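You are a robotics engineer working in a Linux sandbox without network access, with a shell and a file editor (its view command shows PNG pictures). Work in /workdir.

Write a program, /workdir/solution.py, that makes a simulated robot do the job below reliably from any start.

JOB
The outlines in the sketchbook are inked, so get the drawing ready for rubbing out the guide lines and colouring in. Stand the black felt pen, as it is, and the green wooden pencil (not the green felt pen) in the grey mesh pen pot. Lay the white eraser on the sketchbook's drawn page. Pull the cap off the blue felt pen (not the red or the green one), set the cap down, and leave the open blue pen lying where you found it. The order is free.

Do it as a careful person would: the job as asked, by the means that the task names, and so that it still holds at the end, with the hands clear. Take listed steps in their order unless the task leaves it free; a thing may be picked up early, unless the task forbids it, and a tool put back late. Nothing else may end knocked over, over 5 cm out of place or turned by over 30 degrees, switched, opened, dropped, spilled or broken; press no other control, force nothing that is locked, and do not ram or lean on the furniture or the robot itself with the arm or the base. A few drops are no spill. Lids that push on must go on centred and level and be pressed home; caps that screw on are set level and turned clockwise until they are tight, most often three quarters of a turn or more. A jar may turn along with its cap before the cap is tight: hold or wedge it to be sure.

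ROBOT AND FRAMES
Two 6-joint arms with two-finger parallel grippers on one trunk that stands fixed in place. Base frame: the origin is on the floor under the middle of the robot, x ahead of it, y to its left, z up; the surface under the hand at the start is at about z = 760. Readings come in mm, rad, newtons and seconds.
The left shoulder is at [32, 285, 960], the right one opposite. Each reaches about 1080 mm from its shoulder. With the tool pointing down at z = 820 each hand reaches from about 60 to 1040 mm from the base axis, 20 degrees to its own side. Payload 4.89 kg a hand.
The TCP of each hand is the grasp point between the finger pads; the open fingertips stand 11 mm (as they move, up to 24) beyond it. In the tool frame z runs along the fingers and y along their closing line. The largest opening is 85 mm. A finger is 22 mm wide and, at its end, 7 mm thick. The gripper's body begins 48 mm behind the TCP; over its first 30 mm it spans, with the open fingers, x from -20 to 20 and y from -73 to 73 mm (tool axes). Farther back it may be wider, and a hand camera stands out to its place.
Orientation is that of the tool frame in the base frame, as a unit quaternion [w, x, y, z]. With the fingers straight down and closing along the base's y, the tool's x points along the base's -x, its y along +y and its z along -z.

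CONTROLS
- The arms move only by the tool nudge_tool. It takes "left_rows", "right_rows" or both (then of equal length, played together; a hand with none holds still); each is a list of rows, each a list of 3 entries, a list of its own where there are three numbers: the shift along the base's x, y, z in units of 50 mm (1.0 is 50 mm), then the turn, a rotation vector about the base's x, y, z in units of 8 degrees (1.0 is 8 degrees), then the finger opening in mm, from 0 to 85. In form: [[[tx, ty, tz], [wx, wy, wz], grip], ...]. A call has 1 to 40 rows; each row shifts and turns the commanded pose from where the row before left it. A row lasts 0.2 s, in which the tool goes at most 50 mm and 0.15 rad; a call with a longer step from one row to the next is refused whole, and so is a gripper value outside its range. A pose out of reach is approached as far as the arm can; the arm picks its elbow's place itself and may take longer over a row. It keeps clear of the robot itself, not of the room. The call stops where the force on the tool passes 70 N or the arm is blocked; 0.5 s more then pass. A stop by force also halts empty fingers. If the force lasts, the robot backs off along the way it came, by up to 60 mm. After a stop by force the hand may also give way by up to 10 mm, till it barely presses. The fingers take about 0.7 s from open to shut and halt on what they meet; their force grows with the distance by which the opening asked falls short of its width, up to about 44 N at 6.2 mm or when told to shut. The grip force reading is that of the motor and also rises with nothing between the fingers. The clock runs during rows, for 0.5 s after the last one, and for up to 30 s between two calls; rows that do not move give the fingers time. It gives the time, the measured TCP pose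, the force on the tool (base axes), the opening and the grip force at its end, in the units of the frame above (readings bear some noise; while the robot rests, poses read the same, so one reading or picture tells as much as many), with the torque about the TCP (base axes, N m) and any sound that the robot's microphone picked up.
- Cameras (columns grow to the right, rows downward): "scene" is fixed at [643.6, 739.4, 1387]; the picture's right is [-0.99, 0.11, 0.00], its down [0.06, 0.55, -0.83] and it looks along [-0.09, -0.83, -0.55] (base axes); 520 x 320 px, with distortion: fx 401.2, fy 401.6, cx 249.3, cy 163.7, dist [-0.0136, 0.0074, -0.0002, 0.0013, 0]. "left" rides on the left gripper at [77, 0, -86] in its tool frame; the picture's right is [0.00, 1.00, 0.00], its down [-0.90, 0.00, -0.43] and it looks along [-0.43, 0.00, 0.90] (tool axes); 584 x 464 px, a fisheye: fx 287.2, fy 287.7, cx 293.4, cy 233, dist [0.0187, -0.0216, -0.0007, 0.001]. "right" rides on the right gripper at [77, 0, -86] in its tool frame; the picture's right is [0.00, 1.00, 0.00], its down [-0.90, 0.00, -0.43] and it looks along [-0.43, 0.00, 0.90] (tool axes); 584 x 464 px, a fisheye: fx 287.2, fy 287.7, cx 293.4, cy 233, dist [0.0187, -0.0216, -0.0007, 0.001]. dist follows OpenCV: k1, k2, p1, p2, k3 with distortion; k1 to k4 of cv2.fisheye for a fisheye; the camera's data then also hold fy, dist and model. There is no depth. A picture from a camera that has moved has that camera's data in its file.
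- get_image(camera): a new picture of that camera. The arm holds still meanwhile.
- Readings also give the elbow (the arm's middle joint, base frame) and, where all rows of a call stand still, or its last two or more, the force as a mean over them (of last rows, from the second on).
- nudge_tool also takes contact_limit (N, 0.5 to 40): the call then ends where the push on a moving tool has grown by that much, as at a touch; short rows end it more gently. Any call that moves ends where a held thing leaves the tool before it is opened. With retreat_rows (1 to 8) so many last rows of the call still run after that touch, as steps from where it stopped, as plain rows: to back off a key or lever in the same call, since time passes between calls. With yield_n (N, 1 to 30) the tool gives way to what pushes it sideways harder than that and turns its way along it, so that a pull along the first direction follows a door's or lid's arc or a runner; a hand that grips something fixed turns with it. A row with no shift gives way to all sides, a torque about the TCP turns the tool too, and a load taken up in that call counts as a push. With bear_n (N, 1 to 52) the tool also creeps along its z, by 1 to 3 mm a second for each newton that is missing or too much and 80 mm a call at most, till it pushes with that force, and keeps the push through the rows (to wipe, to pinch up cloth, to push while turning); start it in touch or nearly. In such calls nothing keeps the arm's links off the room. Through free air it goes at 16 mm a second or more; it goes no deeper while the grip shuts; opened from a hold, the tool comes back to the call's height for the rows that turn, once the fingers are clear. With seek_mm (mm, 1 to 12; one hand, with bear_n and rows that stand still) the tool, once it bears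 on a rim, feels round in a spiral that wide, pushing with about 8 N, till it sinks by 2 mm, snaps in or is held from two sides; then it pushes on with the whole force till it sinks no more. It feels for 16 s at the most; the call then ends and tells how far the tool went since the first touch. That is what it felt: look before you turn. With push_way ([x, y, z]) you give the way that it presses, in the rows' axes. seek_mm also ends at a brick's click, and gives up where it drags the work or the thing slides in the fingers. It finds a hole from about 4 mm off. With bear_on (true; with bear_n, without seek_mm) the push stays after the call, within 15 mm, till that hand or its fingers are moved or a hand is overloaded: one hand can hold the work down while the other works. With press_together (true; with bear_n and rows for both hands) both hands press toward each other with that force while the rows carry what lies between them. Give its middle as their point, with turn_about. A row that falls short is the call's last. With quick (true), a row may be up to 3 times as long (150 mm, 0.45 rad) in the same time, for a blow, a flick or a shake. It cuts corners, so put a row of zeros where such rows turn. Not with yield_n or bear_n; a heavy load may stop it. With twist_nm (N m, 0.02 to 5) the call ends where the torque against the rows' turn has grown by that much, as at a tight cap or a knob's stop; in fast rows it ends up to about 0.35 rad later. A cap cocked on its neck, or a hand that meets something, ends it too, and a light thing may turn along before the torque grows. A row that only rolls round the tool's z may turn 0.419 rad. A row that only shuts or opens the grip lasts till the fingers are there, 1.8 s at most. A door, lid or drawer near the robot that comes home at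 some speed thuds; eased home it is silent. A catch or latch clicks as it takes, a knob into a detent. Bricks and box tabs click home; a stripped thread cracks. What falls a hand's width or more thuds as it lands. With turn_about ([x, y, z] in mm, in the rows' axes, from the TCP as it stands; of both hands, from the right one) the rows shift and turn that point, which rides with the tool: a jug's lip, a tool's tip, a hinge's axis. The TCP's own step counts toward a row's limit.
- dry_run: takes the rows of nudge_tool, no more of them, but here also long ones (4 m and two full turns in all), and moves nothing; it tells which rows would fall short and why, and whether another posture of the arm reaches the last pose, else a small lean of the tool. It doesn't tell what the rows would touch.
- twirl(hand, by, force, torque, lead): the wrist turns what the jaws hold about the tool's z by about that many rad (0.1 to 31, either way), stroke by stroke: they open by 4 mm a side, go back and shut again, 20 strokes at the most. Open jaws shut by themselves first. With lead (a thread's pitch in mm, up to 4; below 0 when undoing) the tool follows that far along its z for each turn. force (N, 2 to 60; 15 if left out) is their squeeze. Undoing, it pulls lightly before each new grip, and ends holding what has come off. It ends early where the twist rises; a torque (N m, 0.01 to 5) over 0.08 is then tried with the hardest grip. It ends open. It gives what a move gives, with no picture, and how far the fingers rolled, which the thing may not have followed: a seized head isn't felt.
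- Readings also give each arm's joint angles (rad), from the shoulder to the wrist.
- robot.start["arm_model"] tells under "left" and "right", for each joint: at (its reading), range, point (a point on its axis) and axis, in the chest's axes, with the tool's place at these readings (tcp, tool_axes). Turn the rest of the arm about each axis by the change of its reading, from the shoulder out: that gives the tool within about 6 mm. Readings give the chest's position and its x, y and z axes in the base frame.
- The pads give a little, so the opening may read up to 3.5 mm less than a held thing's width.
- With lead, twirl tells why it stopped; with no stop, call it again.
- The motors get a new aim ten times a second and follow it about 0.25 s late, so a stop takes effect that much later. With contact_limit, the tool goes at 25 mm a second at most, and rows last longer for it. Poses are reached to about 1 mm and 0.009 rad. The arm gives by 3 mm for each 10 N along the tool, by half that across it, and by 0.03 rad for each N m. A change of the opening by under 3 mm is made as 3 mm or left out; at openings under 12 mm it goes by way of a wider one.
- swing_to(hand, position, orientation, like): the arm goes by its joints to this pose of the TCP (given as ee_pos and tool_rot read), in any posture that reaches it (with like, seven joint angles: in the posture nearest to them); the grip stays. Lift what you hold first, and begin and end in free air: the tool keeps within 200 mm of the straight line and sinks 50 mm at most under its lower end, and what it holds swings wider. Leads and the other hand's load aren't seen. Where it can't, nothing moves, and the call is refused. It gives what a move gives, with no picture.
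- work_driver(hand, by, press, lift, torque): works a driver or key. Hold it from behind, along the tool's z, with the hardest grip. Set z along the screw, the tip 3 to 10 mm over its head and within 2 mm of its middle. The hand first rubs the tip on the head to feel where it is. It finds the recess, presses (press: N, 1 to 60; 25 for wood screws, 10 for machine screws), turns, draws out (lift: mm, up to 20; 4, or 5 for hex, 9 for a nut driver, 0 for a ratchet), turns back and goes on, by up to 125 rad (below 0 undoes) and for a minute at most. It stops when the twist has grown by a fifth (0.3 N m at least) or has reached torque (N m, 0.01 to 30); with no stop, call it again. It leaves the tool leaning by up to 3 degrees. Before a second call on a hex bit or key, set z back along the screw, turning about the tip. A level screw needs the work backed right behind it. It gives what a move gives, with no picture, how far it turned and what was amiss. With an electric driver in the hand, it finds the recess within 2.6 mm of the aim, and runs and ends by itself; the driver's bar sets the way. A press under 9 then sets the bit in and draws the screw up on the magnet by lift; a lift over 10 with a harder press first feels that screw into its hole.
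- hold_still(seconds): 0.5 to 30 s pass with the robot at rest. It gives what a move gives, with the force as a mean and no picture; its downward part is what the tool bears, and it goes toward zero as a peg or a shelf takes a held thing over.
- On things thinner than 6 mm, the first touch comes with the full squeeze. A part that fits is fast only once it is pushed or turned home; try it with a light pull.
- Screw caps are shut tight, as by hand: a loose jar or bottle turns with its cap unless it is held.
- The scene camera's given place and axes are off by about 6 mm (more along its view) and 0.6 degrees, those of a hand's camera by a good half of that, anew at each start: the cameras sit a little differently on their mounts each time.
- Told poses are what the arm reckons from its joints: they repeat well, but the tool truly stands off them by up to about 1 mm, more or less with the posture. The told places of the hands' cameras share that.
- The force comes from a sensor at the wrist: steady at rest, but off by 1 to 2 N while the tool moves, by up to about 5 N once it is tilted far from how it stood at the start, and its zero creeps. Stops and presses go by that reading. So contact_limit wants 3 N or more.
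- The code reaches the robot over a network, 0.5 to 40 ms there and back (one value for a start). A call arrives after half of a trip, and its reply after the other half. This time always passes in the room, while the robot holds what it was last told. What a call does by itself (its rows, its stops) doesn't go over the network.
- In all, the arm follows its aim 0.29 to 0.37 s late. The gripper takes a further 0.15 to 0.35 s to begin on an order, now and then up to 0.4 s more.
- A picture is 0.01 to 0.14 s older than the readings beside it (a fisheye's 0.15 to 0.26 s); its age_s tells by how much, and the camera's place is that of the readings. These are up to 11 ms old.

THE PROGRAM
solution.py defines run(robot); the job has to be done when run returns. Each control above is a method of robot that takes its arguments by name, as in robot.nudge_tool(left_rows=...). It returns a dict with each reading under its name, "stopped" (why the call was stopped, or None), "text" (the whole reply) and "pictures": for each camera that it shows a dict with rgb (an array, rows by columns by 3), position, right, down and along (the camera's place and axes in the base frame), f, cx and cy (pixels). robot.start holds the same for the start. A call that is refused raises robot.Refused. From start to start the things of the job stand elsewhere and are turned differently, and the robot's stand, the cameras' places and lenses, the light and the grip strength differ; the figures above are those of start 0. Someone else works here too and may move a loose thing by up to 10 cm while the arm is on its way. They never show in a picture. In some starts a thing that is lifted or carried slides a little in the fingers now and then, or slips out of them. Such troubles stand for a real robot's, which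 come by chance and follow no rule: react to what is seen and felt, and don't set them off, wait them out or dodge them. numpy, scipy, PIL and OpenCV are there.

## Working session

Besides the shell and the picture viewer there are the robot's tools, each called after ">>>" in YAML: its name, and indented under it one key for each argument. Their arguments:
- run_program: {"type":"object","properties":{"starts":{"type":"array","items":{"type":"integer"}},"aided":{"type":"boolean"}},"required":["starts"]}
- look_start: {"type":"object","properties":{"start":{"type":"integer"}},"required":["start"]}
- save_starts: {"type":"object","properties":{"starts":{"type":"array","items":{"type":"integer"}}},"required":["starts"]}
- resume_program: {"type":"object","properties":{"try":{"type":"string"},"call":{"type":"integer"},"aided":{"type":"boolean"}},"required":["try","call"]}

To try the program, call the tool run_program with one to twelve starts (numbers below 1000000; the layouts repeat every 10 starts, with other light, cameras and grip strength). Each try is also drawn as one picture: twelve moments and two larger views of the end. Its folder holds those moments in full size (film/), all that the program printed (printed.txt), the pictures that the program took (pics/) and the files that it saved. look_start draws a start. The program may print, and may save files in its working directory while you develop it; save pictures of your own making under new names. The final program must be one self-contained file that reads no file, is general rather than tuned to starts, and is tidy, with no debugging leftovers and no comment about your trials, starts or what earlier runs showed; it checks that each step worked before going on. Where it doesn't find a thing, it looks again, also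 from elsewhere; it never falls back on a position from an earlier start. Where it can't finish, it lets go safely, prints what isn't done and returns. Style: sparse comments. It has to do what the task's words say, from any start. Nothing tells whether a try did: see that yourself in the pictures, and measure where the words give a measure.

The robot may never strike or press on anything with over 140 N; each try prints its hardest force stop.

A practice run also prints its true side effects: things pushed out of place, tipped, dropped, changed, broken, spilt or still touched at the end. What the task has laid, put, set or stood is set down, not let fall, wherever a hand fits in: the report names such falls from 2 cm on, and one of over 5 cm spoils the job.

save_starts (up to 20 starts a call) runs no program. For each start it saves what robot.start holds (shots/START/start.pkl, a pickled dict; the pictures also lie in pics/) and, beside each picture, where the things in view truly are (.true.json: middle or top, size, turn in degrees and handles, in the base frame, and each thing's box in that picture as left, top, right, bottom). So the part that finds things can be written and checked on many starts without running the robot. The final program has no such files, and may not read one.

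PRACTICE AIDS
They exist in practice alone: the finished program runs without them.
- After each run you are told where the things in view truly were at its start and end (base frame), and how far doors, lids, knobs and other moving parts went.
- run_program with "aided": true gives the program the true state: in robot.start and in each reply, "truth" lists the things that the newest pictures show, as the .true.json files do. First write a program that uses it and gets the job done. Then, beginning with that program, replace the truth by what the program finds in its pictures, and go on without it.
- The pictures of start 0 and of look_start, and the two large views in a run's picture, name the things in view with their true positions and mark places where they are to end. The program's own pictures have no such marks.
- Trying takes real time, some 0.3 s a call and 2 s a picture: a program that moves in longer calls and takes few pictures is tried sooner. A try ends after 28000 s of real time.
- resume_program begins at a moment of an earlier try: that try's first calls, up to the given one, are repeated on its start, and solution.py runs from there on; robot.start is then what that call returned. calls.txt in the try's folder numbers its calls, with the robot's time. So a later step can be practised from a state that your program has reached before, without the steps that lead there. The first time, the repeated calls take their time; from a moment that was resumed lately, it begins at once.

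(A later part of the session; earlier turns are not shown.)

View /workdir/tmp/s0.png

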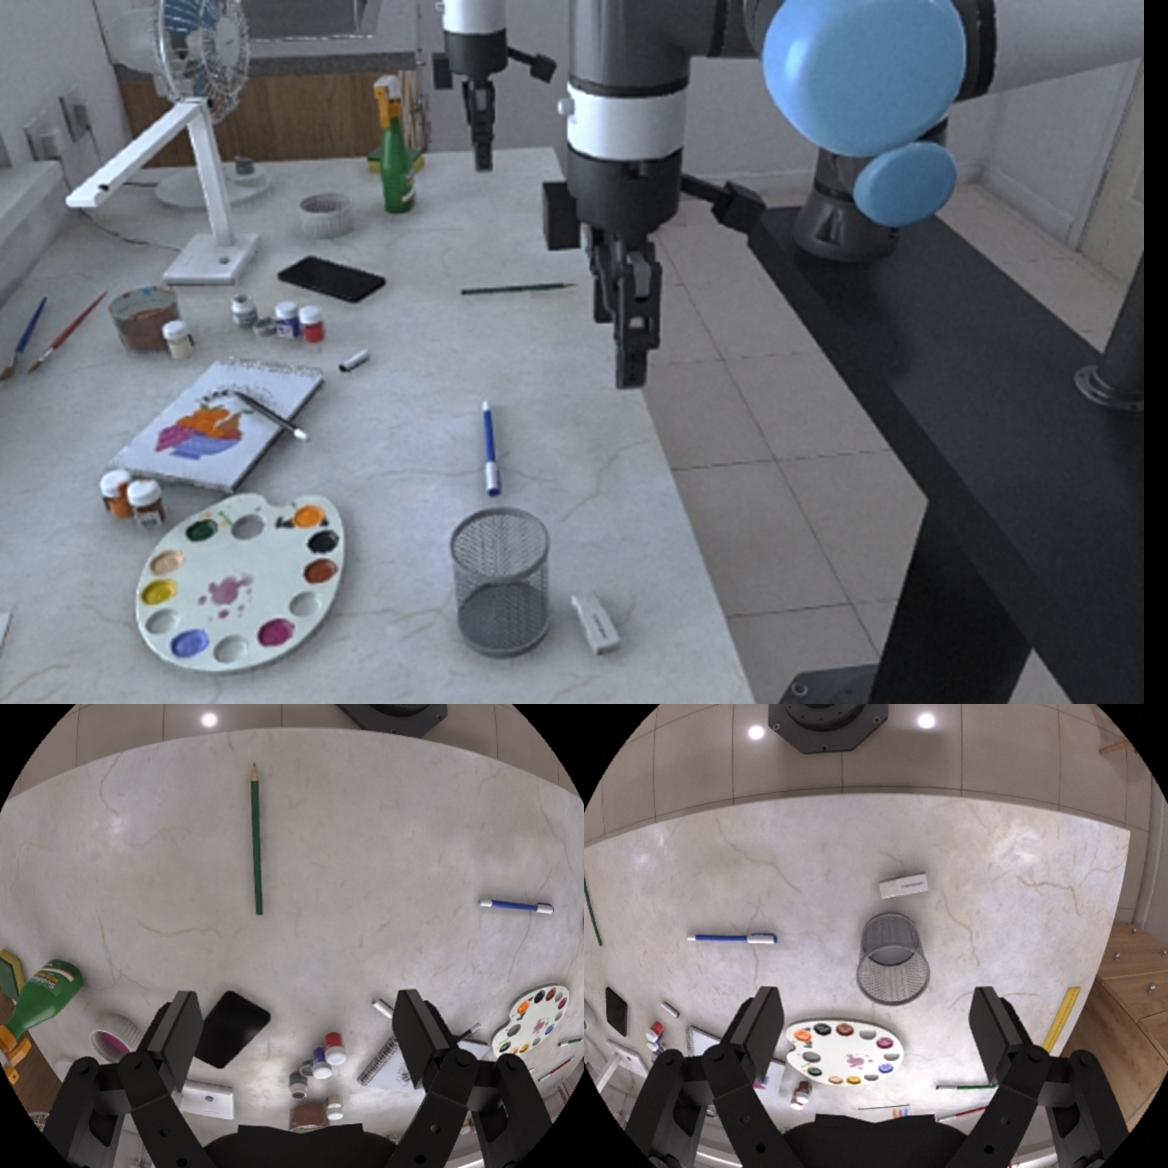

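View /workdir/tmp/s1.png

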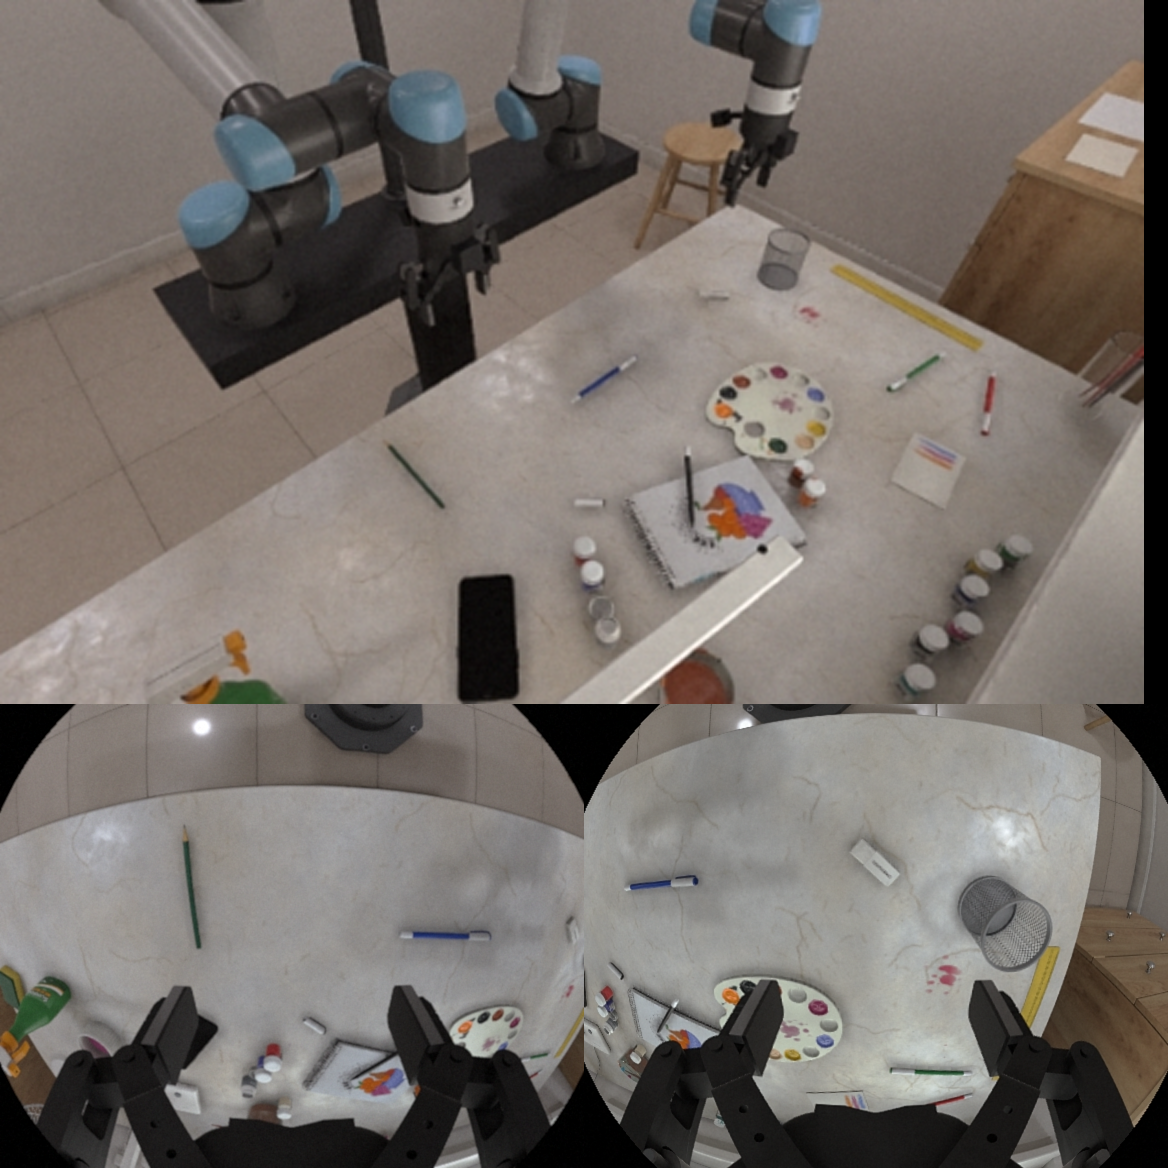

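View /workdir/tmp/s3.png

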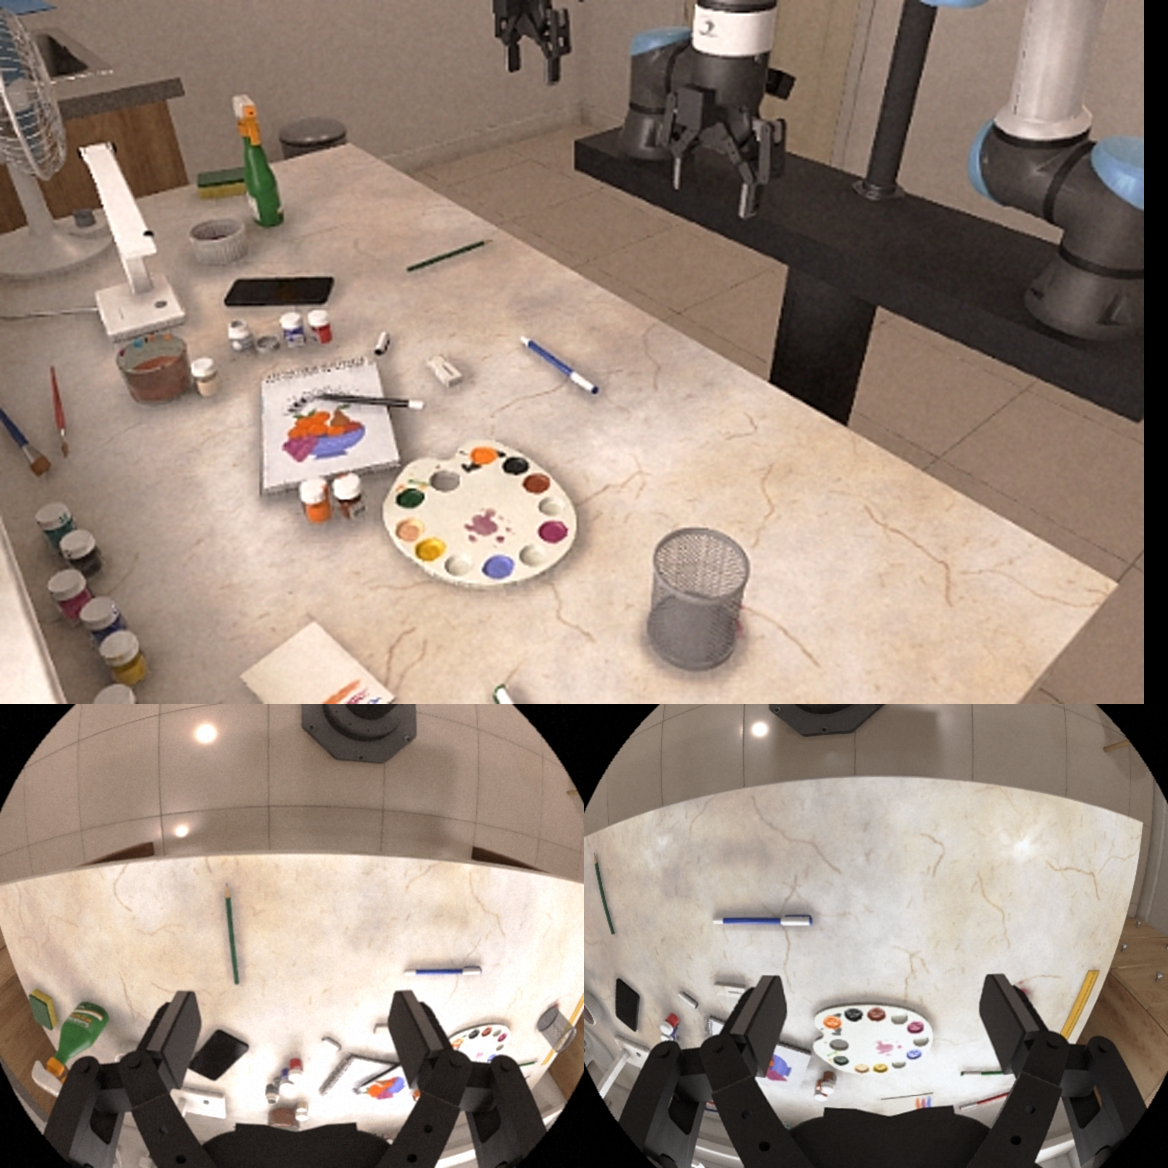

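```bash
cd /workdir; python3 - <<'E'
import pickle,numpy as np,cv2
for name,ss in (('a',[2,4,5,6,7,8]),('b',[9,10,12,14,17,18])):
    ims=[]
    for s in ss:
        st=pickle.load(open(f'shots/{s}/start.pkl','rb'))
        im=cv2.resize(st['pictures']['scene']['rgb'],None,fx=1.5,fy=1.5,interpolation=cv2.INTER_CUBIC).copy()
        cv2.putText(im,str(s),(5,25),0,1,(255,0,0),2)
        ims.append(im)
    cv2.imwrite(f'tmp/m{name}.png',np.vstack([np.hstack(ims[i:i+2]) for i in (0,2,4)])[...,::-1])
E
python3 - <<'E'
import pickle,json
for s in range(10,20):
    seen={}
    for c in ('scene','left','right'):
        for t in json.load(open(f'/workdir/shots/{s}/pics/000_{c}.true.json'))['things']:
            seen[(t['name'],tuple(t.get('centre',t.get('top'))))]=t
    print(s,[(k[0],k[1],t.get('yaw')) for k,t in sorted(seen.items()) if k[0] in('eraser','pen pot','drawing pencil','felt pen') and 'centre' in t])
E
```

```text
10 [('drawing pencil', (555.0, -400.0, 764.0), -90.0), ('eraser', (546.0, 220.0, 766.0), -78.0), ('felt pen', (621.0, -49.0, 765.0), 0.0), ('felt pen', (868.0, -109.0, 781.0), -137.0), ('pen pot', (625.0, 204.0, 809.0), 10.0)]
11 [('drawing pencil', (555.0, -400.0, 764.0), -90.0), ('eraser', (610.0, 284.0, 766.0), -134.0), ('felt pen', (621.0, -49.0, 765.0), 0.0), ('felt pen', (868.0, -109.0, 781.0), -137.0), ('pen pot', (664.0, 430.0, 809.0), 151.0)]
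12 [('drawing pencil', (605.0, -350.0, 764.0), -90.0), ('eraser', (745.0, 145.0, 766.0), 175.0), ('felt pen', (671.0, 1.0, 765.0), 0.0), ('felt pen', (918.0, -59.0, 781.0), -137.0), ('pen pot', (652.0, 204.0, 809.0), -172.0)]
13 [('drawing pencil', (605.0, -350.0, 764.0), -90.0), ('eraser', (799.0, -72.0, 766.0), -95.0), ('felt pen', (671.0, 1.0, 765.0), 0.0), ('felt pen', (918.0, -59.0, 781.0), -137.0), ('pen pot', (848.0, 423.0, 809.0), -161.0)]
14 [('drawing pencil', (605.0, -300.0, 764.0), -90.0), ('eraser', (763.0, 264.0, 766.0), -81.0), ('felt pen', (671.0, 51.0, 765.0), 0.0), ('felt pen', (918.0, -9.0, 781.0), -137.0), ('pen pot', (619.0, 275.0, 809.0), -84.0)]
15 [('drawing pencil', (605.0, -300.0, 764.0), -90.0), ('eraser', (671.0, 195.0, 766.0), 37.0), ('felt pen', (671.0, 51.0, 765.0), 0.0), ('felt pen', (918.0, -9.0, 781.0), -137.0), ('pen pot', (818.0, 474.0, 809.0), 62.0)]
16 [('drawing pencil', (555.0, -350.0, 764.0), -90.0), ('eraser', (561.0, 215.0, 766.0), 163.0), ('felt pen', (621.0, 1.0, 765.0), 0.0), ('felt pen', (868.0, -59.0, 781.0), -137.0), ('pen pot', (617.0, 471.0, 809.0), -17.0)]
17 [('drawing pencil', (655.0, -300.0, 764.0), -90.0), ('eraser', (780.0, -40.0, 766.0), 71.0), ('felt pen', (721.0, 51.0, 765.0), 0.0), ('felt pen', (968.0, -9.0, 781.0), -137.0), ('pen pot', (730.0, 505.0, 809.0), 140.0)]
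18 [('drawing pencil', (605.0, -350.0, 764.0), -90.0), ('eraser', (596.0, 99.0, 766.0), -39.0), ('felt pen', (671.0, 1.0, 765.0), 0.0), ('felt pen', (918.0, -59.0, 781.0), -137.0), ('pen pot', (661.0, 543.0, 809.0), -11.0)]
19 [('drawing pencil', (605.0, -400.0, 764.0), -90.0), ('eraser', (750.0, -139.0, 766.0), -26.0), ('felt pen', (671.0, -49.0, 765.0), 0.0), ('felt pen', (918.0, -109.0, 781.0), -137.0), ('pen pot', (718.0, 476.0, 809.0), 104.0)]
```

View /workdir/tmp/ma.png

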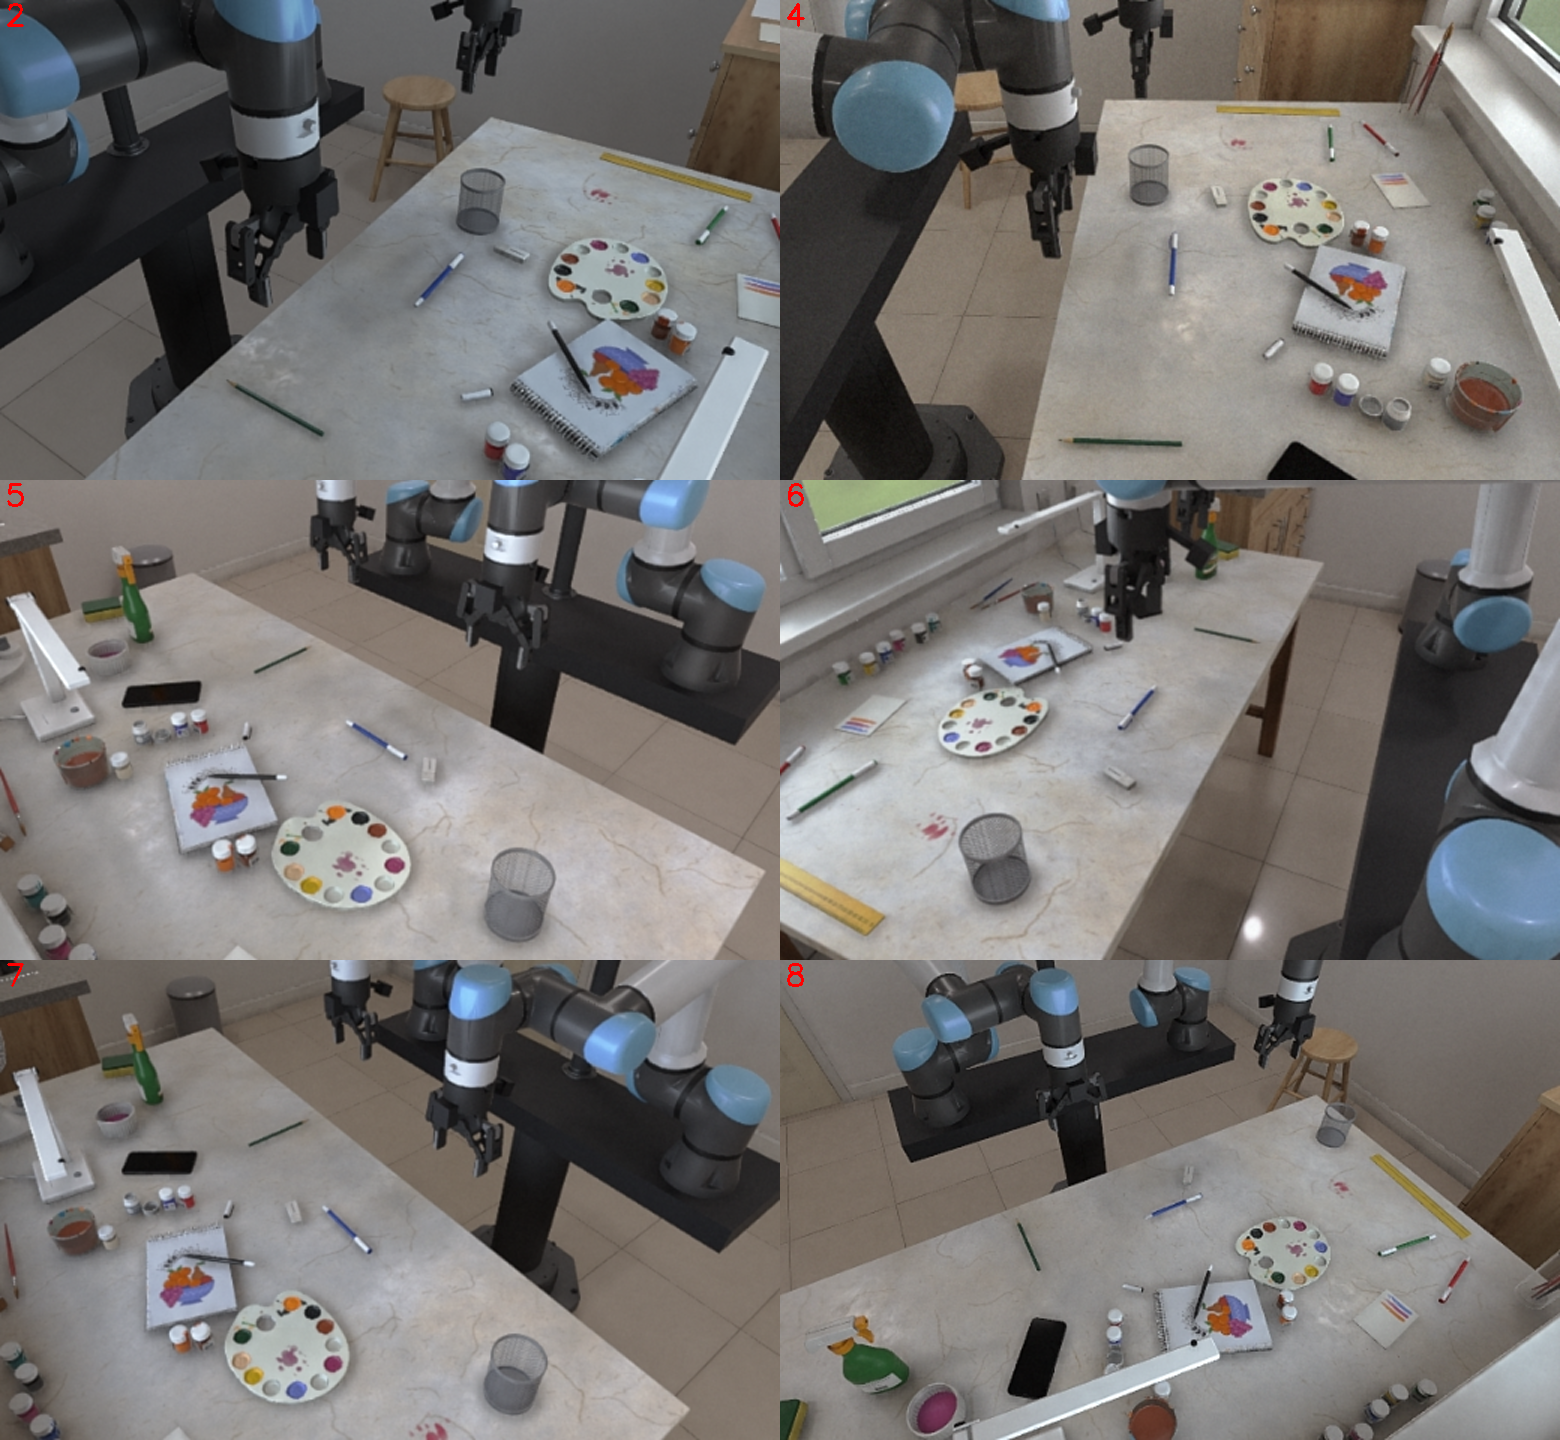

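View /workdir/tmp/mb.png

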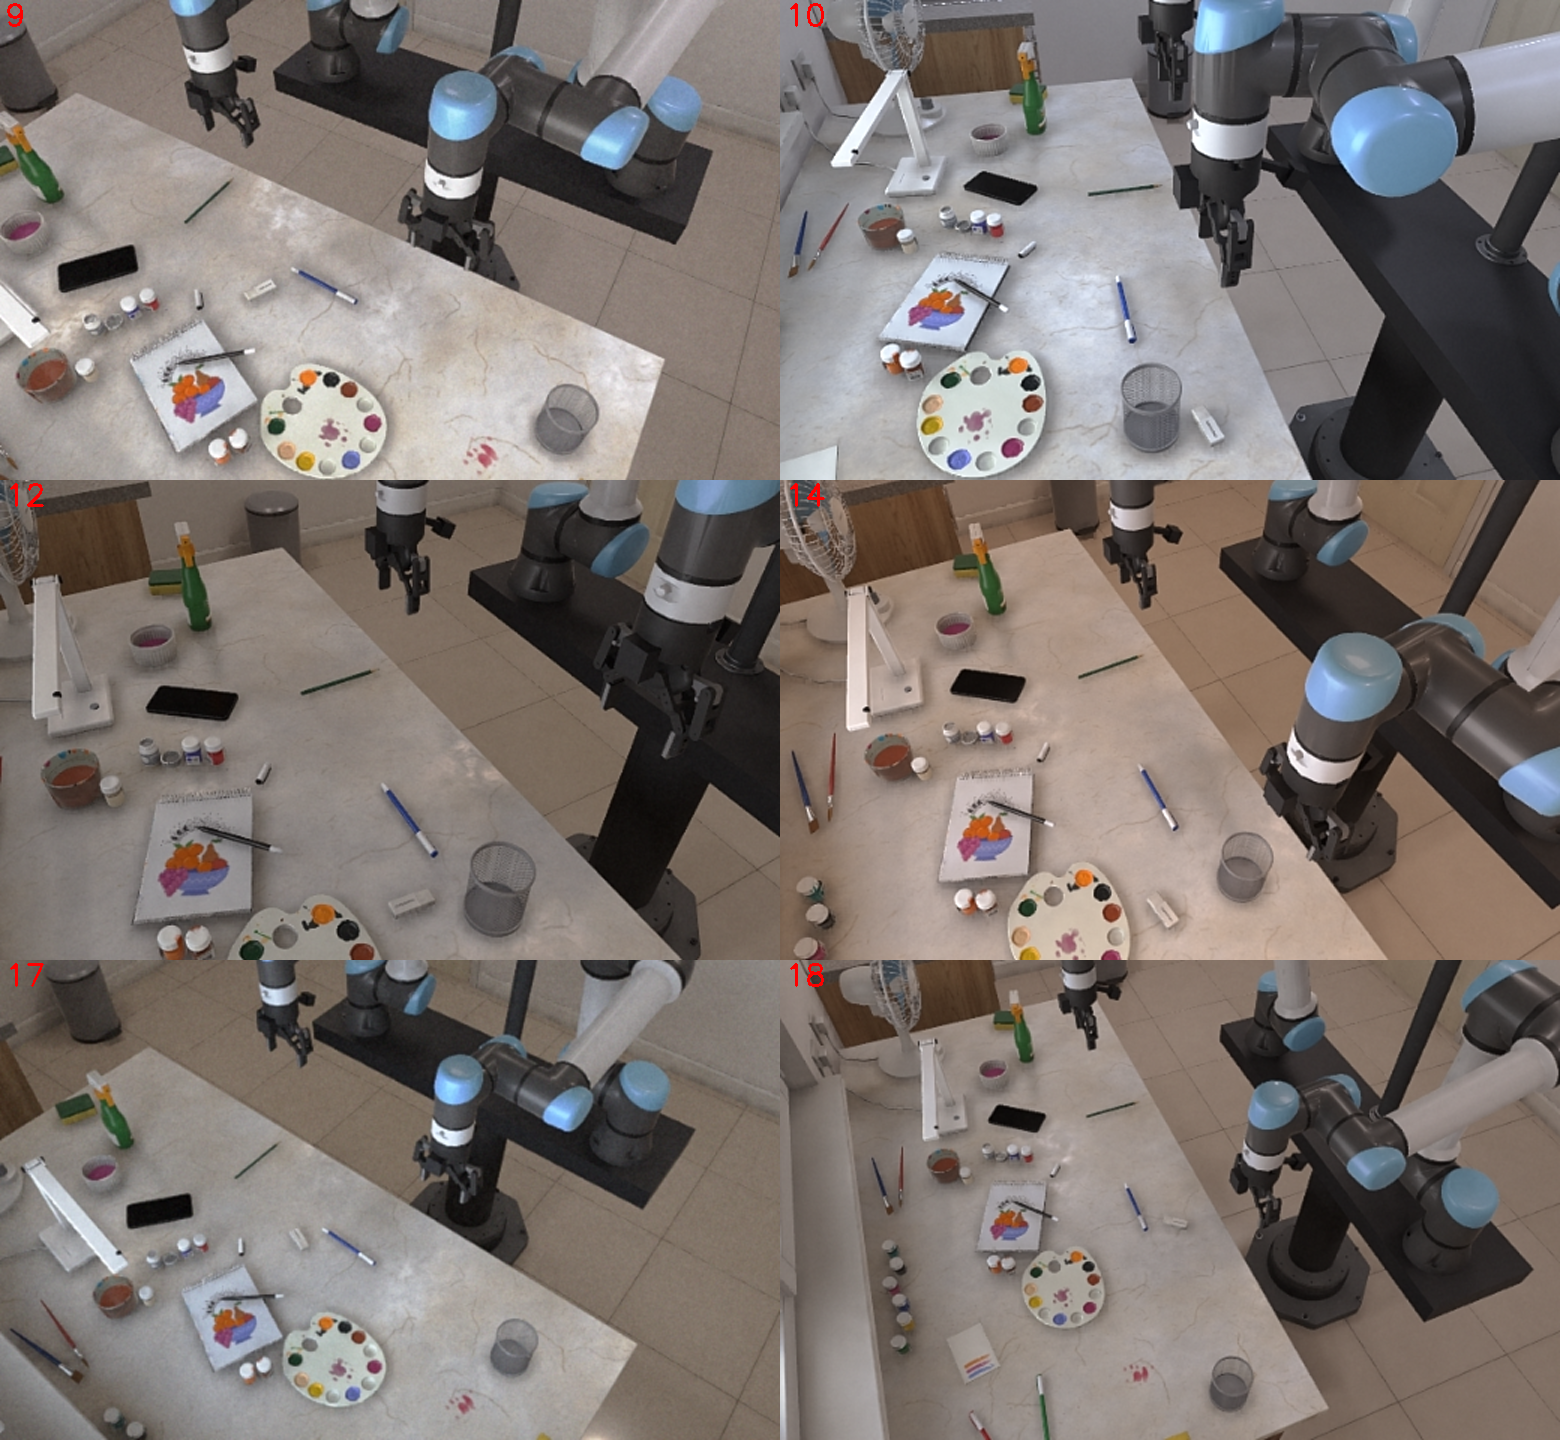

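```bash
cd /workdir; cat > tmp/tri.py <<'E'
import pickle,numpy as np,cv2
off={2:(50,50),4:(50,100),8:(50,50),12:(50,50),14:(50,100),5:(50,100),0:(0,0),10:(0,0),18:(50,50),6:(0,50),3:(50,50),7:(100,100)}
def tri(obs):
    A=np.zeros((3,3));b=np.zeros(3);rays=[]
    for s,(u,v) in obs.items():
        c=pickle.load(open(f'shots/{s}/start.pkl','rb'))['pictures']['scene']
        d=c['right']*(u-c['cx'])/c['f']+c['down']*(v-c['cy'])/c['fy']+c['along'];d/=np.linalg.norm(d)
        p=c['position']-np.array([*off[s],0]);M=np.eye(3)-np.outer(d,d);A+=M;b+=M@p;rays.append((M,p))
    x=np.linalg.solve(A,b);print(x.round(),[round(float(np.linalg.norm(M@(x-p))),1) for M,p in rays])
tri({2:(485.3,234),4:(478.7,160),8:(276,255.3),12:(38,144),14:(56.7,152),5:(54.7,127.3),0:(104/2.2,187/2.2)})
# hinge
tri({0:(195/2.2,104/2.2),5:(20/1.5,(600-480)/1.5),12:(42/1.5,(580-480)/1.5),14:((858-780)/1.5,(590-480)/1.5),10:((897-780)/1.5,74/1.5),3:(97/2.2,150/2.2)})
E
python3 tmp/tri.py
```

```text
[1031. -252. 1007.] [14.4, 18.1, 2.5, 4.4, 7.2, 4.0, 9.6]
[1000. -563. 1007.] [10.7, 5.8, 14.7, 7.0, 11.4, 3.6]
```

```bash
cd /workdir; cat > base.py <<'E'
import time, pickle, numpy as np, cv2
from scipy.spatial.transform import Rotation as Rot
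def unit(v): v=np.asarray(v,float); return v/np.linalg.norm(v)
def qmat(q): return Rot.from_quat([q[1],q[2],q[3],q[0]]).as_matrix()
def frame(yaw,lean=0.):
    # tool x (camera side) points to -heading; lean>0: fingers point toward heading
    R=np.diag([-1.,1,-1])
    return Rot.from_euler('z',yaw,degrees=True).as_matrix()@Rot.from_euler('y',-lean,degrees=True).as_matrix()@R
class B:
    def __init__(s,robot):
        s.r=robot; s.last=robot.start; s.g={'left':85.,'right':85.}; s.n=0
    def pose(s,h): return np.array(s.last[h+'_ee_pos']),qmat(s.last[h+'_tool_rot'])
    def rows(s,h,p,R,g,n):
        p0,R0=s.pose(h); w=Rot.from_matrix(R@R0.T).as_rotvec()
        return [[list((np.array(p)-p0)/n/50),list(np.degrees(w)/n/8),float(g)]]*n
    def go(s,step=40,rs=.12,**kw):
        T={h:kw.pop(h) for h in('left','right') if h in kw}; n=1
        for h,(p,R,g) in T.items():
            p0,R0=s.pose(h); n=max(n,int(np.ceil(np.linalg.norm(np.array(p)-p0)/step)),int(np.ceil(Rot.from_matrix(R@R0.T).magnitude()/rs)))
        t=time.time()
        s.last=s.r.nudge_tool(**{h+'_rows':s.rows(h,p,R,g,n) for h,(p,R,g) in T.items()},**kw)
        for h,(p,R,g) in T.items():
            p0,R0=s.pose(h)
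            print(h,'t',s.last['t'],'rows',n,'pos',p0,'err',(p0-p).round(1),round(Rot.from_matrix(R@R0.T).magnitude(),4),'F',s.last[h+'_wrist_force'],'w',s.last[h+'_grip_width'],s.last[h+'_grasp_force'],s.last['stopped'],list(s.last.get('pictures',{})),round(time.time()-t,1))
        return s.last
    def shot(s,c,name):
        r=s.r.get_image(camera=c); pickle.dump(r,open(name+'.pkl','wb')); return r
E
cat base.py > solution.py; cat >> solution.py <<'E'
def run(robot):
    b=B(robot)
    r=b.go(left=([600,150,1000],frame(0),30),right=([600,-250,1000],frame(0),30))
    print(r['text']); print(r.keys())
    r=b.shot('left','a1'); print(r['text']); print(r.keys())
    b.shot('right','a2')
    b.go(left=([760,150,1000],frame(-20,0),85),right=([600,-250,830],frame(0),0))
    b.shot('left','a3')
    for g in (0,12,20,30,45,85):
        b.go(right=([600,-250,795],frame(0),g))
        b.go(right=([600,-250,795],frame(0),g))
        b.go(right=([600,-250,765],frame(0),g),step=2,contact_limit=3)
        r=robot.hold_still(seconds=.5); print(g,r['right_ee_pos'],r['right_wrist_force']); b.last=r
        if g in(0,30): b.shot('right',f'f{g}')
    for lean in (20,45,-30):
        b.go(right=([600,-250,800],frame(0,lean),20))
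        b.go(right=([600,-250,765],frame(0,lean),20),step=2,contact_limit=3)
        r=robot.hold_still(seconds=.5); print(lean,r['right_ee_pos'],r['right_wrist_force']); b.last=r
    b.shot('scene','s1')
    b.go(right=([560,-400,880],frame(0),85),left=([830,-70,900],frame(-47,20),85))
    b.shot('left','a4'); b.shot('right','a5')
    b.go(left=([621,-20,880],frame(-90,0),85))
    b.shot('left','a6')
    b.go(left=([600,204,950],frame(0,0),85))
    b.shot('left','a7')
    b.go(right=([600,-100,950],frame(90,0),85))
    b.shot('left','a8');b.shot('right','a9');b.shot('scene','s2')
    print(robot.dry_run(left_rows=[[[8,-6,-2],[0,0,0],85]]))
E
```

```text
(no output)
```

>>> run_program:
  starts: [0]
  aided: true

```text
start 0: the program ran to its end; ended at 63 s after 53 calls; force stops 0; side effects: none; picture: runs/002_start0/film.png
truly, at the start (base frame, mm): felt pen middle [868.0, -109.0, 781.0], turned -137.0 degrees; pen pot top [625.0, 204.0, 764.0], turned 10.0 degrees; drawing pencil middle [555.0, -400.0, 764.0], turned -90.0 degrees; eraser middle [546.0, 220.0, 766.0], turned -78.0 degrees; sketchbook middle [924.0, -126.0, 770.0], turned -111.0 degrees; felt pen middle [621.0, -48.0, 765.0], turned 0.0 degrees; pen pot middle [625.0, 204.0, 809.0], turned 10.0 degrees; paint jar lid middle [838.0, -302.0, 799.0], turned -73.0 degrees; pen cap middle [781.0, -232.0, 765.0], turned -43.0 degrees; red paint jar middle [838.0, -302.0, 781.0], turned -73.0 degrees; pen cap middle [621.0, 19.0, 765.0], turned 0.0 degrees; paint jar lid middle [871.0, -319.0, 799.0], turned -113.0 degrees; mobile phone middle [830.0, -467.0, 765.0], turned -127.0 degrees; violet paint jar middle [871.0, -319.0, 781.0], turned -113.0 degrees; water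 spray trigger middle [740.0, -700.0, 940.0], turned to -0.0 degrees (shut 0.0, open 20.0); paint jar lid middle [907.0, -335.0, 766.0], turned -70.0 degrees
truly, at the end (base frame, mm): felt pen middle [868.0, -109.0, 781.0], turned -137.0 degrees; pen pot top [625.0, 204.0, 764.0], turned 10.0 degrees; drawing pencil middle [555.0, -400.0, 764.0], turned -90.0 degrees; eraser middle [546.0, 220.0, 766.0], turned -78.0 degrees; sketchbook middle [924.0, -126.0, 770.0], turned -111.0 degrees; felt pen middle [621.0, -48.0, 765.0], turned 0.0 degrees; pen pot middle [625.0, 204.0, 809.0], turned 10.0 degrees; pen cap middle [621.0, 19.0, 765.0], turned 0.0 degrees; pen cap middle [781.0, -232.0, 765.0], turned -43.0 degrees; paint palette middle [863.0, 122.0, 764.0], turned -90.0 degrees; paint jar lid middle [838.0, -302.0, 799.0], turned -73.0 degrees; red paint jar middle [838.0, -302.0, 781.0], turned -73.0 degrees; painted page middle [922.0, -118.0, 776.0], turned to -0.0 degrees (shut 0.0, open 181.0); second page middle [922.0, -118.0, 776.0], turned to -0.0 degrees (shut 0.0, open 181.0); third page middle [922.0, -118.0, 775.0], turned to -0.0 degrees (shut 0.0, open 181.0); paint jar lid middle [871.0, -319.0, 799.0], turned -113.0 degrees
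truly, parts that move: water spray trigger turns from 0 (shut) to 20 (open) degrees: -0 at the start, -0 to -0 on the way, -0 at the end; painted page turns from 0 (shut) to 181 (open) degrees: -0 at the start, -0 to -0 on the way, -0 at the end; second page turns from 0 (shut) to 181 (open) degrees: -0 at the start, -0 to -0 on the way, -0 at the end; third page turns from 0 (shut) to 181 (open) degrees: -0 at the start, -0 to -0 on the way, -0 at the end
rad; no clear posture reaches the last pose from here)', 'truth': [{'name': 'felt pen', 'centre': [868.0, -109.0, 781.0], 'size': [9.0, 9.0, 143.0], 'yaw': -137.0, 'tilt': 90, 'foot_top_z': [775.0, 787.0]}, {'name': 'pen pot', 'top': [625.0, 204.0, 764.0], 'size': [55.0, 55.0], 'yaw': 10.0}, {'name': 'drawing pencil', 'centre': [555.0, -400.0, 764.0], 'size': [8.0, 7.0, 170.0], 'yaw': -90.0, 'tilt': 90, 'foot_top_z': [758.0, 769.0]}, {'name': 'eraser', 'centre': [546.0, 220.0, 766.0], 'size': [62.0, 22.0, 12.0], 'yaw': -78.0, 'tilt': 0, 'foot_top_z': [760.0, 772.0]}, {'name': 'sketchbook', 'centre': [924.0, -126.0, 770.0], 'size': [224.0, 153.0, 21.0], 'yaw': -111.0, 'tilt': 0, 'foot_top_z': [760.0, 781.0]}, {'name': 'felt pen', 'centre': [621.0, -48.0, 765.0], 'size': [9.0, 9.0, 143.0], 'yaw': 0.0, 'tilt': 90, 'foot_top_z': [759.0, 772.0]}, {'name': 'pen pot', 'centre': [625.0, 204.0, 809.0], 'size': [80.0, 80.0, 98.0], 'yaw': 10.0, 'tilt': 0, 'foot_top_z': [760.0, 858.0]}, {'name': 'pen cap', 'centre': [621.0, 19.0, 765.0], 'size': [12.0, 15.0, 45.0], 'yaw': 0.0, 'tilt': 90, 'foot_top_z': [757.0, 774.0]}, {'name': 'pen cap', 'centre': [781.0, -232.0, 765.0], 'size': [12.0, 15.0, 45.0], 'yaw': -43.0, 'tilt': 90, 'foot_top_z': [757.0, 773.0]}, {'name': 'paint palette', 'centre': [863.0, 122.0, 764.0], 'size': [223.0,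 186.0, 9.0], 'yaw': -90.0, 'tilt': 0, 'foot_top_z': [760.0, 769.0]}, {'name': 'paint jar lid', 'centre': [838.0, -302.0, 799.0], 'size': [30.0, 29.0, 12.0], 'yaw': -73.0, 'tilt': 0, 'foot_top_z': [793.0, 805.0]}, {'name': 'red paint jar', 'centre': [838.0, -302.0, 781.0], 'size': [29.0, 29.0, 42.0], 'yaw': -73.0, 'tilt': 0, 'foot_top_z': [760.0, 801.0]}, {'name': 'painted page', 'centre': [922.0, -118.0, 776.0], 'handles': [[959.0, -22.0, 776.0]], 'moves': 'turns', 'axis': [0.93, -0.36, 0.0], 'pivot': [883.0, -219.0, 771.0], 'now': -0.0, 'shut_open': [0.0, 181.0]}, {'name': 'second page', 'centre': [922.0, -118.0, 776.0], 'handles': [[959.0, -22.0, 776.0]], 'moves': 'turns', 'axis': [0.93, -0.36, 0.0], 'pivot': [883.0, -219.0, 771.0], 'now': -0.0, 'shut_open': [0.0, 181.0]}, {'name': 'third page', 'centre': [922.0, -118.0, 775.0], 'handles': [[959.0, -22.0, 776.0]], 'moves': 'turns', 'axis': [0.93, -0.36, 0.0], 'pivot': [883.0, -219.0, 771.0], 'now': -0.0, 'shut_open': [0.0, 181.0]}, {'name': 'paint jar lid', 'centre': [871.0, -319.0, 799.0], 'size': [30.0, 29.0, 12.0], 'yaw': -113.0, 'tilt': 0, 'foot_top_z': [793.0, 805.0]}], 'pictures': {}}
```

```bash
cd /workdir/runs/002_start0; ls . pics film; cut -c1-420 printed.txt | head -120; head -20 calls.txt | cut -c1-250
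```

```text
.:
a1.pkl
a2.pkl
a3.pkl
a4.pkl
a5.pkl
a6.pkl
a7.pkl
a8.pkl
a9.pkl
calls.txt
f0.pkl
f30.pkl
film
film.png
pics
printed.txt
s1.pkl
s2.pkl
solution.py

film:
00_0s.png
01_5s.png
02_10s.png
03_21s.png
04_26s.png
05_32s.png
06_38s.png
07_45s.png
08_51s.png
09_60s.png
10_63s.png
11_63s.png

pics:
000_left.json
000_left.png
000_right.json
000_right.png
000_scene.json
000_scene.png
002_left.json
002_left.png
003_right.json
003_right.png
005_left.json
005_left.png
011_right.json
011_right.png
027_right.json
027_right.png
050_scene.json
050_scene.png
052_left.json
052_left.png
053_right.json
053_right.png
055_left.json
055_left.png
058_left.json
058_left.png
060_left.json
060_left.png
061_right.json
061_right.png
062_scene.json
062_scene.png
left t 1.8 rows 3 pos [599.8 150.3 999.7] err [-0.2  0.3 -0.3] 0.004 F [-0.1, 0.2, 0.1] w 30.5 0.1 None [] 2.1
right t 1.8 rows 3 pos [ 599.8 -250.2  999.6] err [-0.2 -0.2 -0.4] 0.0028 F [0.3, -0.3, 0.2] w 29.7 0.1 None [] 2.1
t: 1.8
left_ee_pos: [599.8, 150.3, 999.7]
left_tool_rot: [0.0, 0.0, 1.0, -0.002]
left_wrist_force: [-0.1, 0.2, 0.1]
left_wrist_torque: [-0.04, -0.02, -0.01]
left_grip_width: 30.5
left_grasp_force: 0.1
left_joint angles: [0.239, 0.279, 0.0, 1.621, 1.902, 1.569, 0.237]
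left_elbow: [171.9, 386.0, 1369.0]
right_ee_pos: [599.8, -250.2, 999.6]
right_tool_rot: [0.001, 0.0, 1.0, 0.001]
right_wrist_force: [0.3, -0.3, 0.2]
right_wrist_torque: [0.03, 0.02, -0.02]
right_grip_width: 29.7
right_grasp_force: 0.1
right_joint angles: [0.065, 0.194, 0.0, 1.73, 1.925, 1.571, 0.065]
right_elbow: [140.8, -408.1, 1377.0]
left joints allow a turn about the tool's z of: [3.142, -2.793]
right joints allow a turn about the tool's z of: [2.967, -2.967]
chest position: [0.1, 0.2, 960.0]
chest axes: [[1.0, 0.0, 0.0], [0.0, 1.0, 0.0], [0.0, 0.0, 1.0]]
dict_keys(['stopped', 'text', 't', 'left_ee_pos', 'left_tool_rot', 'left_wrist_force', 'left_wrist_torque', 'left_grip_width', 'left_grasp_force', 'left_joint angles', 'left_elbow', 'right_ee_pos', 'right_tool_rot', 'right_wrist_force', 'right_wrist_torque', 'right_grip_width', 'right_grasp_force', 'right_joint angles', 'right_elbow', "left joints allow a turn about the tool's z of", "right joints allow a turn about 
taken
dict_keys(['stopped', 'text', 'taken', 'truth', 'pictures'])
left t 3.5 rows 5 pos [ 759.7  149.6 1000.6] err [-0.3 -0.4  0.6] 0.0041 F [-0.5, 0.4, 0.1] w 84.8 0.1 None [] 2.1
right t 3.5 rows 5 pos [ 600.3 -250.   831. ] err [0.3 0.  1. ] 0.0 F [0.2, 0.1, 1.0] w 0.0 35.3 None [] 2.1
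right t 4.3 rows 1 pos [ 600.1 -250.1  794.9] err [ 0.1 -0.1 -0.1] 0.0028 F [0.0, -0.3, -0.1] w 0.0 35.2 None [] 1.2
right t 5.1 rows 1 pos [ 600.2 -250.5  794.4] err [ 0.2 -0.5 -0.6] 0.0028 F [-0.2, -0.1, -0.2] w 0.0 35.6 None [] 1.0
right t 7.2 rows 15 pos [ 599.5 -250.3  783.1] err [-0.5 -0.3 18.1] 0.01 F [0.1, 0.3, 0.9] w 0.0 35.7 stopped in row 8 (right hand): the force on the tool changed by as much as was asked; the commanded pose now lies on the row's line, as far along as the tool got [] 3.2
0 [599.5, -250.3, 783.1] [-0.1, 0.0, 0.4]
right t 9.6 rows 1 pos [ 600.4 -250.   795.1] err [0.4 0.  0.1] 0.0028 F [-0.4, -0.2, -0.4] w 11.9 0.0 None [] 1.5
right t 10.4 rows 1 pos [ 600.4 -250.   795.1] err [0.4 0.  0.1] 0.0028 F [0.2, -0.2, -0.1] w 11.9 0.1 None [] 0.8
right t 12.4 rows 16 pos [ 599.5 -250.   783.5] err [-0.5  0.  18.5] 0.002 F [0.1, 0.1, 0.5] w 11.9 0.1 stopped in row 8 (right hand): the force on the tool changed by as much as was asked; the commanded pose now lies on the row's line, as far along as the tool got [] 2.7
12 [599.5, -250.0, 783.5] [-0.1, 0.0, 0.2]
right t 14.8 rows 1 pos [ 599.7 -249.9  795. ] err [-0.3  0.1  0. ] 0.006 F [0.3, -0.5, -0.3] w 20.0 0.1 None [] 1.3
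right t 15.6 rows 1 pos [ 600.8 -250.1  794.8] err [ 0.8 -0.1 -0.2] 0.0028 F [0.2, -0.2, -0.3] w 20.0 0.1 None [] 0.8
right t 17.7 rows 15 pos [ 600.  -249.9  783.5] err [ 0.   0.1 18.5] 0.0 F [-0.3, -0.2, 1.0] w 20.0 0.1 stopped in row 8 (right hand): the force on the tool changed by as much as was asked; the commanded pose now lies on the row's line, as far along as the tool got [] 2.7
20 [599.9, -249.9, 783.5] [-0.2, -0.3, 0.6]
right t 20.1 rows 1 pos [ 600.  -250.   794.6] err [ 0.   0.  -0.4] 0.0063 F [-0.3, -0.1, 0.0] w 30.0 0.1 None [] 1.3
right t 20.9 rows 1 pos [ 599.8 -250.   794.6] err [-0.2  0.  -0.4] 0.002 F [-0.1, 0.1, 0.3] w 30.0 0.1 None [] 0.8
right t 23.1 rows 15 pos [ 600.  -249.7  782.5] err [ 0.   0.3 17.5] 0.0 F [0.4, -0.2, 0.8] w 30.0 0.1 stopped in row 8 (right hand): the force on the tool changed by as much as was asked; the commanded pose now lies on the row's line, as far along as the tool got [] 2.7
30 [600.0, -249.7, 782.5] [0.3, -0.2, 0.5]
right t 25.5 rows 1 pos [ 599.7 -250.8  794.6] err [-0.3 -0.8 -0.4] 0.002 F [0.1, -0.3, -0.1] w 44.8 0.0 None [] 1.3
right t 26.3 rows 1 pos [ 600.  -249.7  795.6] err [0.  0.3 0.6] 0.002 F [-0.2, 0.0, -0.3] w 44.8 0.0 None [] 0.7
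right t 28.8 rows 16 pos [ 600.9 -249.5  781.1] err [ 0.9  0.5 16.1] 0.0063 F [-0.2, -0.1, 0.9] w 44.8 0.0 stopped in row 10 (right hand): the force on the tool changed by as much as was asked; the commanded pose now lies on the row's line, as far along as the tool got [] 3.0
45 [600.8, -249.6, 781.1] [-0.2, -0.2, 0.7]
right t 31.2 rows 1 pos [ 599.4 -249.7  794.9] err [-0.6  0.3 -0.1] 0.002 F [0.1, -0.4, 0.1] w 84.8 0.0 None [] 1.3
right t 32.0 rows 1 pos [ 600.5 -250.7  795. ] err [ 0.5 -0.7  0. ] 0.002 F [-0.2, -0.3, 0.2] w 84.8 0.1 None [] 0.8
right t 35.5 rows 16 pos [ 600.3 -250.5  770.2] err [ 0.3 -0.5  5.2] 0.0 F [0.0, 0.1, 0.9] w 84.8 0.4 stopped in row 15 (right hand): the force on the tool changed by as much as was asked; the commanded pose now lies on the row's line, as far along as the tool got [] 3.9
85 [600.3, -250.5, 770.3] [0.0, 0.5, 0.5]
right t 37.6 rows 3 pos [ 600.6 -250.   799.9] err [ 0.6  0.  -0.1] 0.0088 F [0.5, -1.0, 0.6] w 19.7 0.0 None [] 1.3
right t 40.1 rows 18 pos [ 599.7 -249.8  785.6] err [-0.3  0.2 20.6] 0.006 F [0.9, -0.4, 1.0] w 19.7 0.2 stopped in row 10 (right hand): the force on the tool changed by as much as was asked; the commanded pose now lies on the row's line, as far along as the tool got [] 3.0
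20 [599.7, -249.8, 785.7] [0.7, -0.1, 1.0]
right t 42.5 rows 4 pos [ 600.4 -248.9  800.3] err [0.4 1.1 0.3] 0.0086 F [2.1, -1.4, 1.8] w 19.7 0.1 None [] 1.4
right t 45.0 rows 18 pos [ 600.3 -250.4  784. ] err [ 0.3 -0.4 19. ] 0.0054 F [2.4, -1.1, 2.9] w 19.7 0.0 stopped in row 10 (right hand): the force on the tool changed by as much as was asked; the commanded pose now lies on the row's line, as far along as the tool got [] 2.4
45 [600.3, -250.4, 784.0] [2.1, -0.9, 2.9]
right t 49.0 rows 11 pos [ 599.9 -250.3  801.2] err [-0.1 -0.3  1.2] 0.0059 F [0.1, 1.1, -0.2] w 19.7 0.0 None [] 2.9
right t 51.5 rows 19 pos [ 600.4 -250.5  785.6] err [ 0.4 -0.5 20.6] 0.0059 F [0.0, 1.6, 0.3] w 19.7 0.1 stopped in row 10 (right hand): the force on the tool changed by as much as was asked; the commanded pose now lies on the row's line, as far along as the tool got [] 2.8
-30 [600.3, -250.5, 785.7] [0.3, 1.5, -0.6]
left t 54.5 rows 7 pos [829.8 -70.3 900.6] err [-0.2 -0.3  0.6] 0.0053 F [-0.3, 1.9, 0.7] w 84.8 0.1 None [] 2.2
right t 54.5 rows 7 pos [ 560.1 -400.8  880.4] err [ 0.1 -0.8  0.4] 0.0072 F [-0.3, -0.1, 0.3] w 84.8 0.1 None [] 2.2
left t 56.5 rows 7 pos [621.  -19.4 879.1] err [ 0.   0.6 -0.9] 0.0066 F [0.4, 0.0, 0.1] w 84.8 0.0 None [] 2.0
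left t 59.9 rows 14 pos [599.9 204.3 951.2] err [-0.1  0.3  1.2] 0.0049 F [-0.4, 0.1, 0.0] w 84.8 0.1 None [] 3.0
right t 63.3 rows 14 pos [ 598.5 -100.   949.6] err [-1.5  0.  -0.4] 0.0053 F [0.1, -0.2, 0.6] w 84.8 0.0 None [] 3.4
{'stopped': None, 'text': 'left hand would fall short: row 1 (row 1: joint 3 at its end (1 is at the shoulder); short by 167.0 mm and 0.0 rad; no clear posture reaches the last pose from here)', 'left hand would fall short': 'row 1 (row 1: joint 3 at its end (1 is at the shoulder); short by 167.0 mm and 0.0 rad; no clear posture reaches the last pose from here)', 'truth': [{'name': 'felt pen', 'centre': [868.0, -109.
1 1.8 s nudge_tool
2 1.8 s get_image
3 1.9 s get_image
4 3.5 s nudge_tool
5 3.5 s get_image
6 4.3 s nudge_tool
7 5.1 s nudge_tool
8 7.2 s nudge_tool
9 8.2 s hold_still
10 8.2 s get_image
11 9.6 s nudge_tool
12 10.4 s nudge_tool
13 12.4 s nudge_tool
14 13.4 s hold_still
15 14.8 s nudge_tool
16 15.6 s nudge_tool
17 17.7 s nudge_tool
18 18.7 s hold_still
19 20.1 s nudge_tool
20 20.9 s nudge_tool
```

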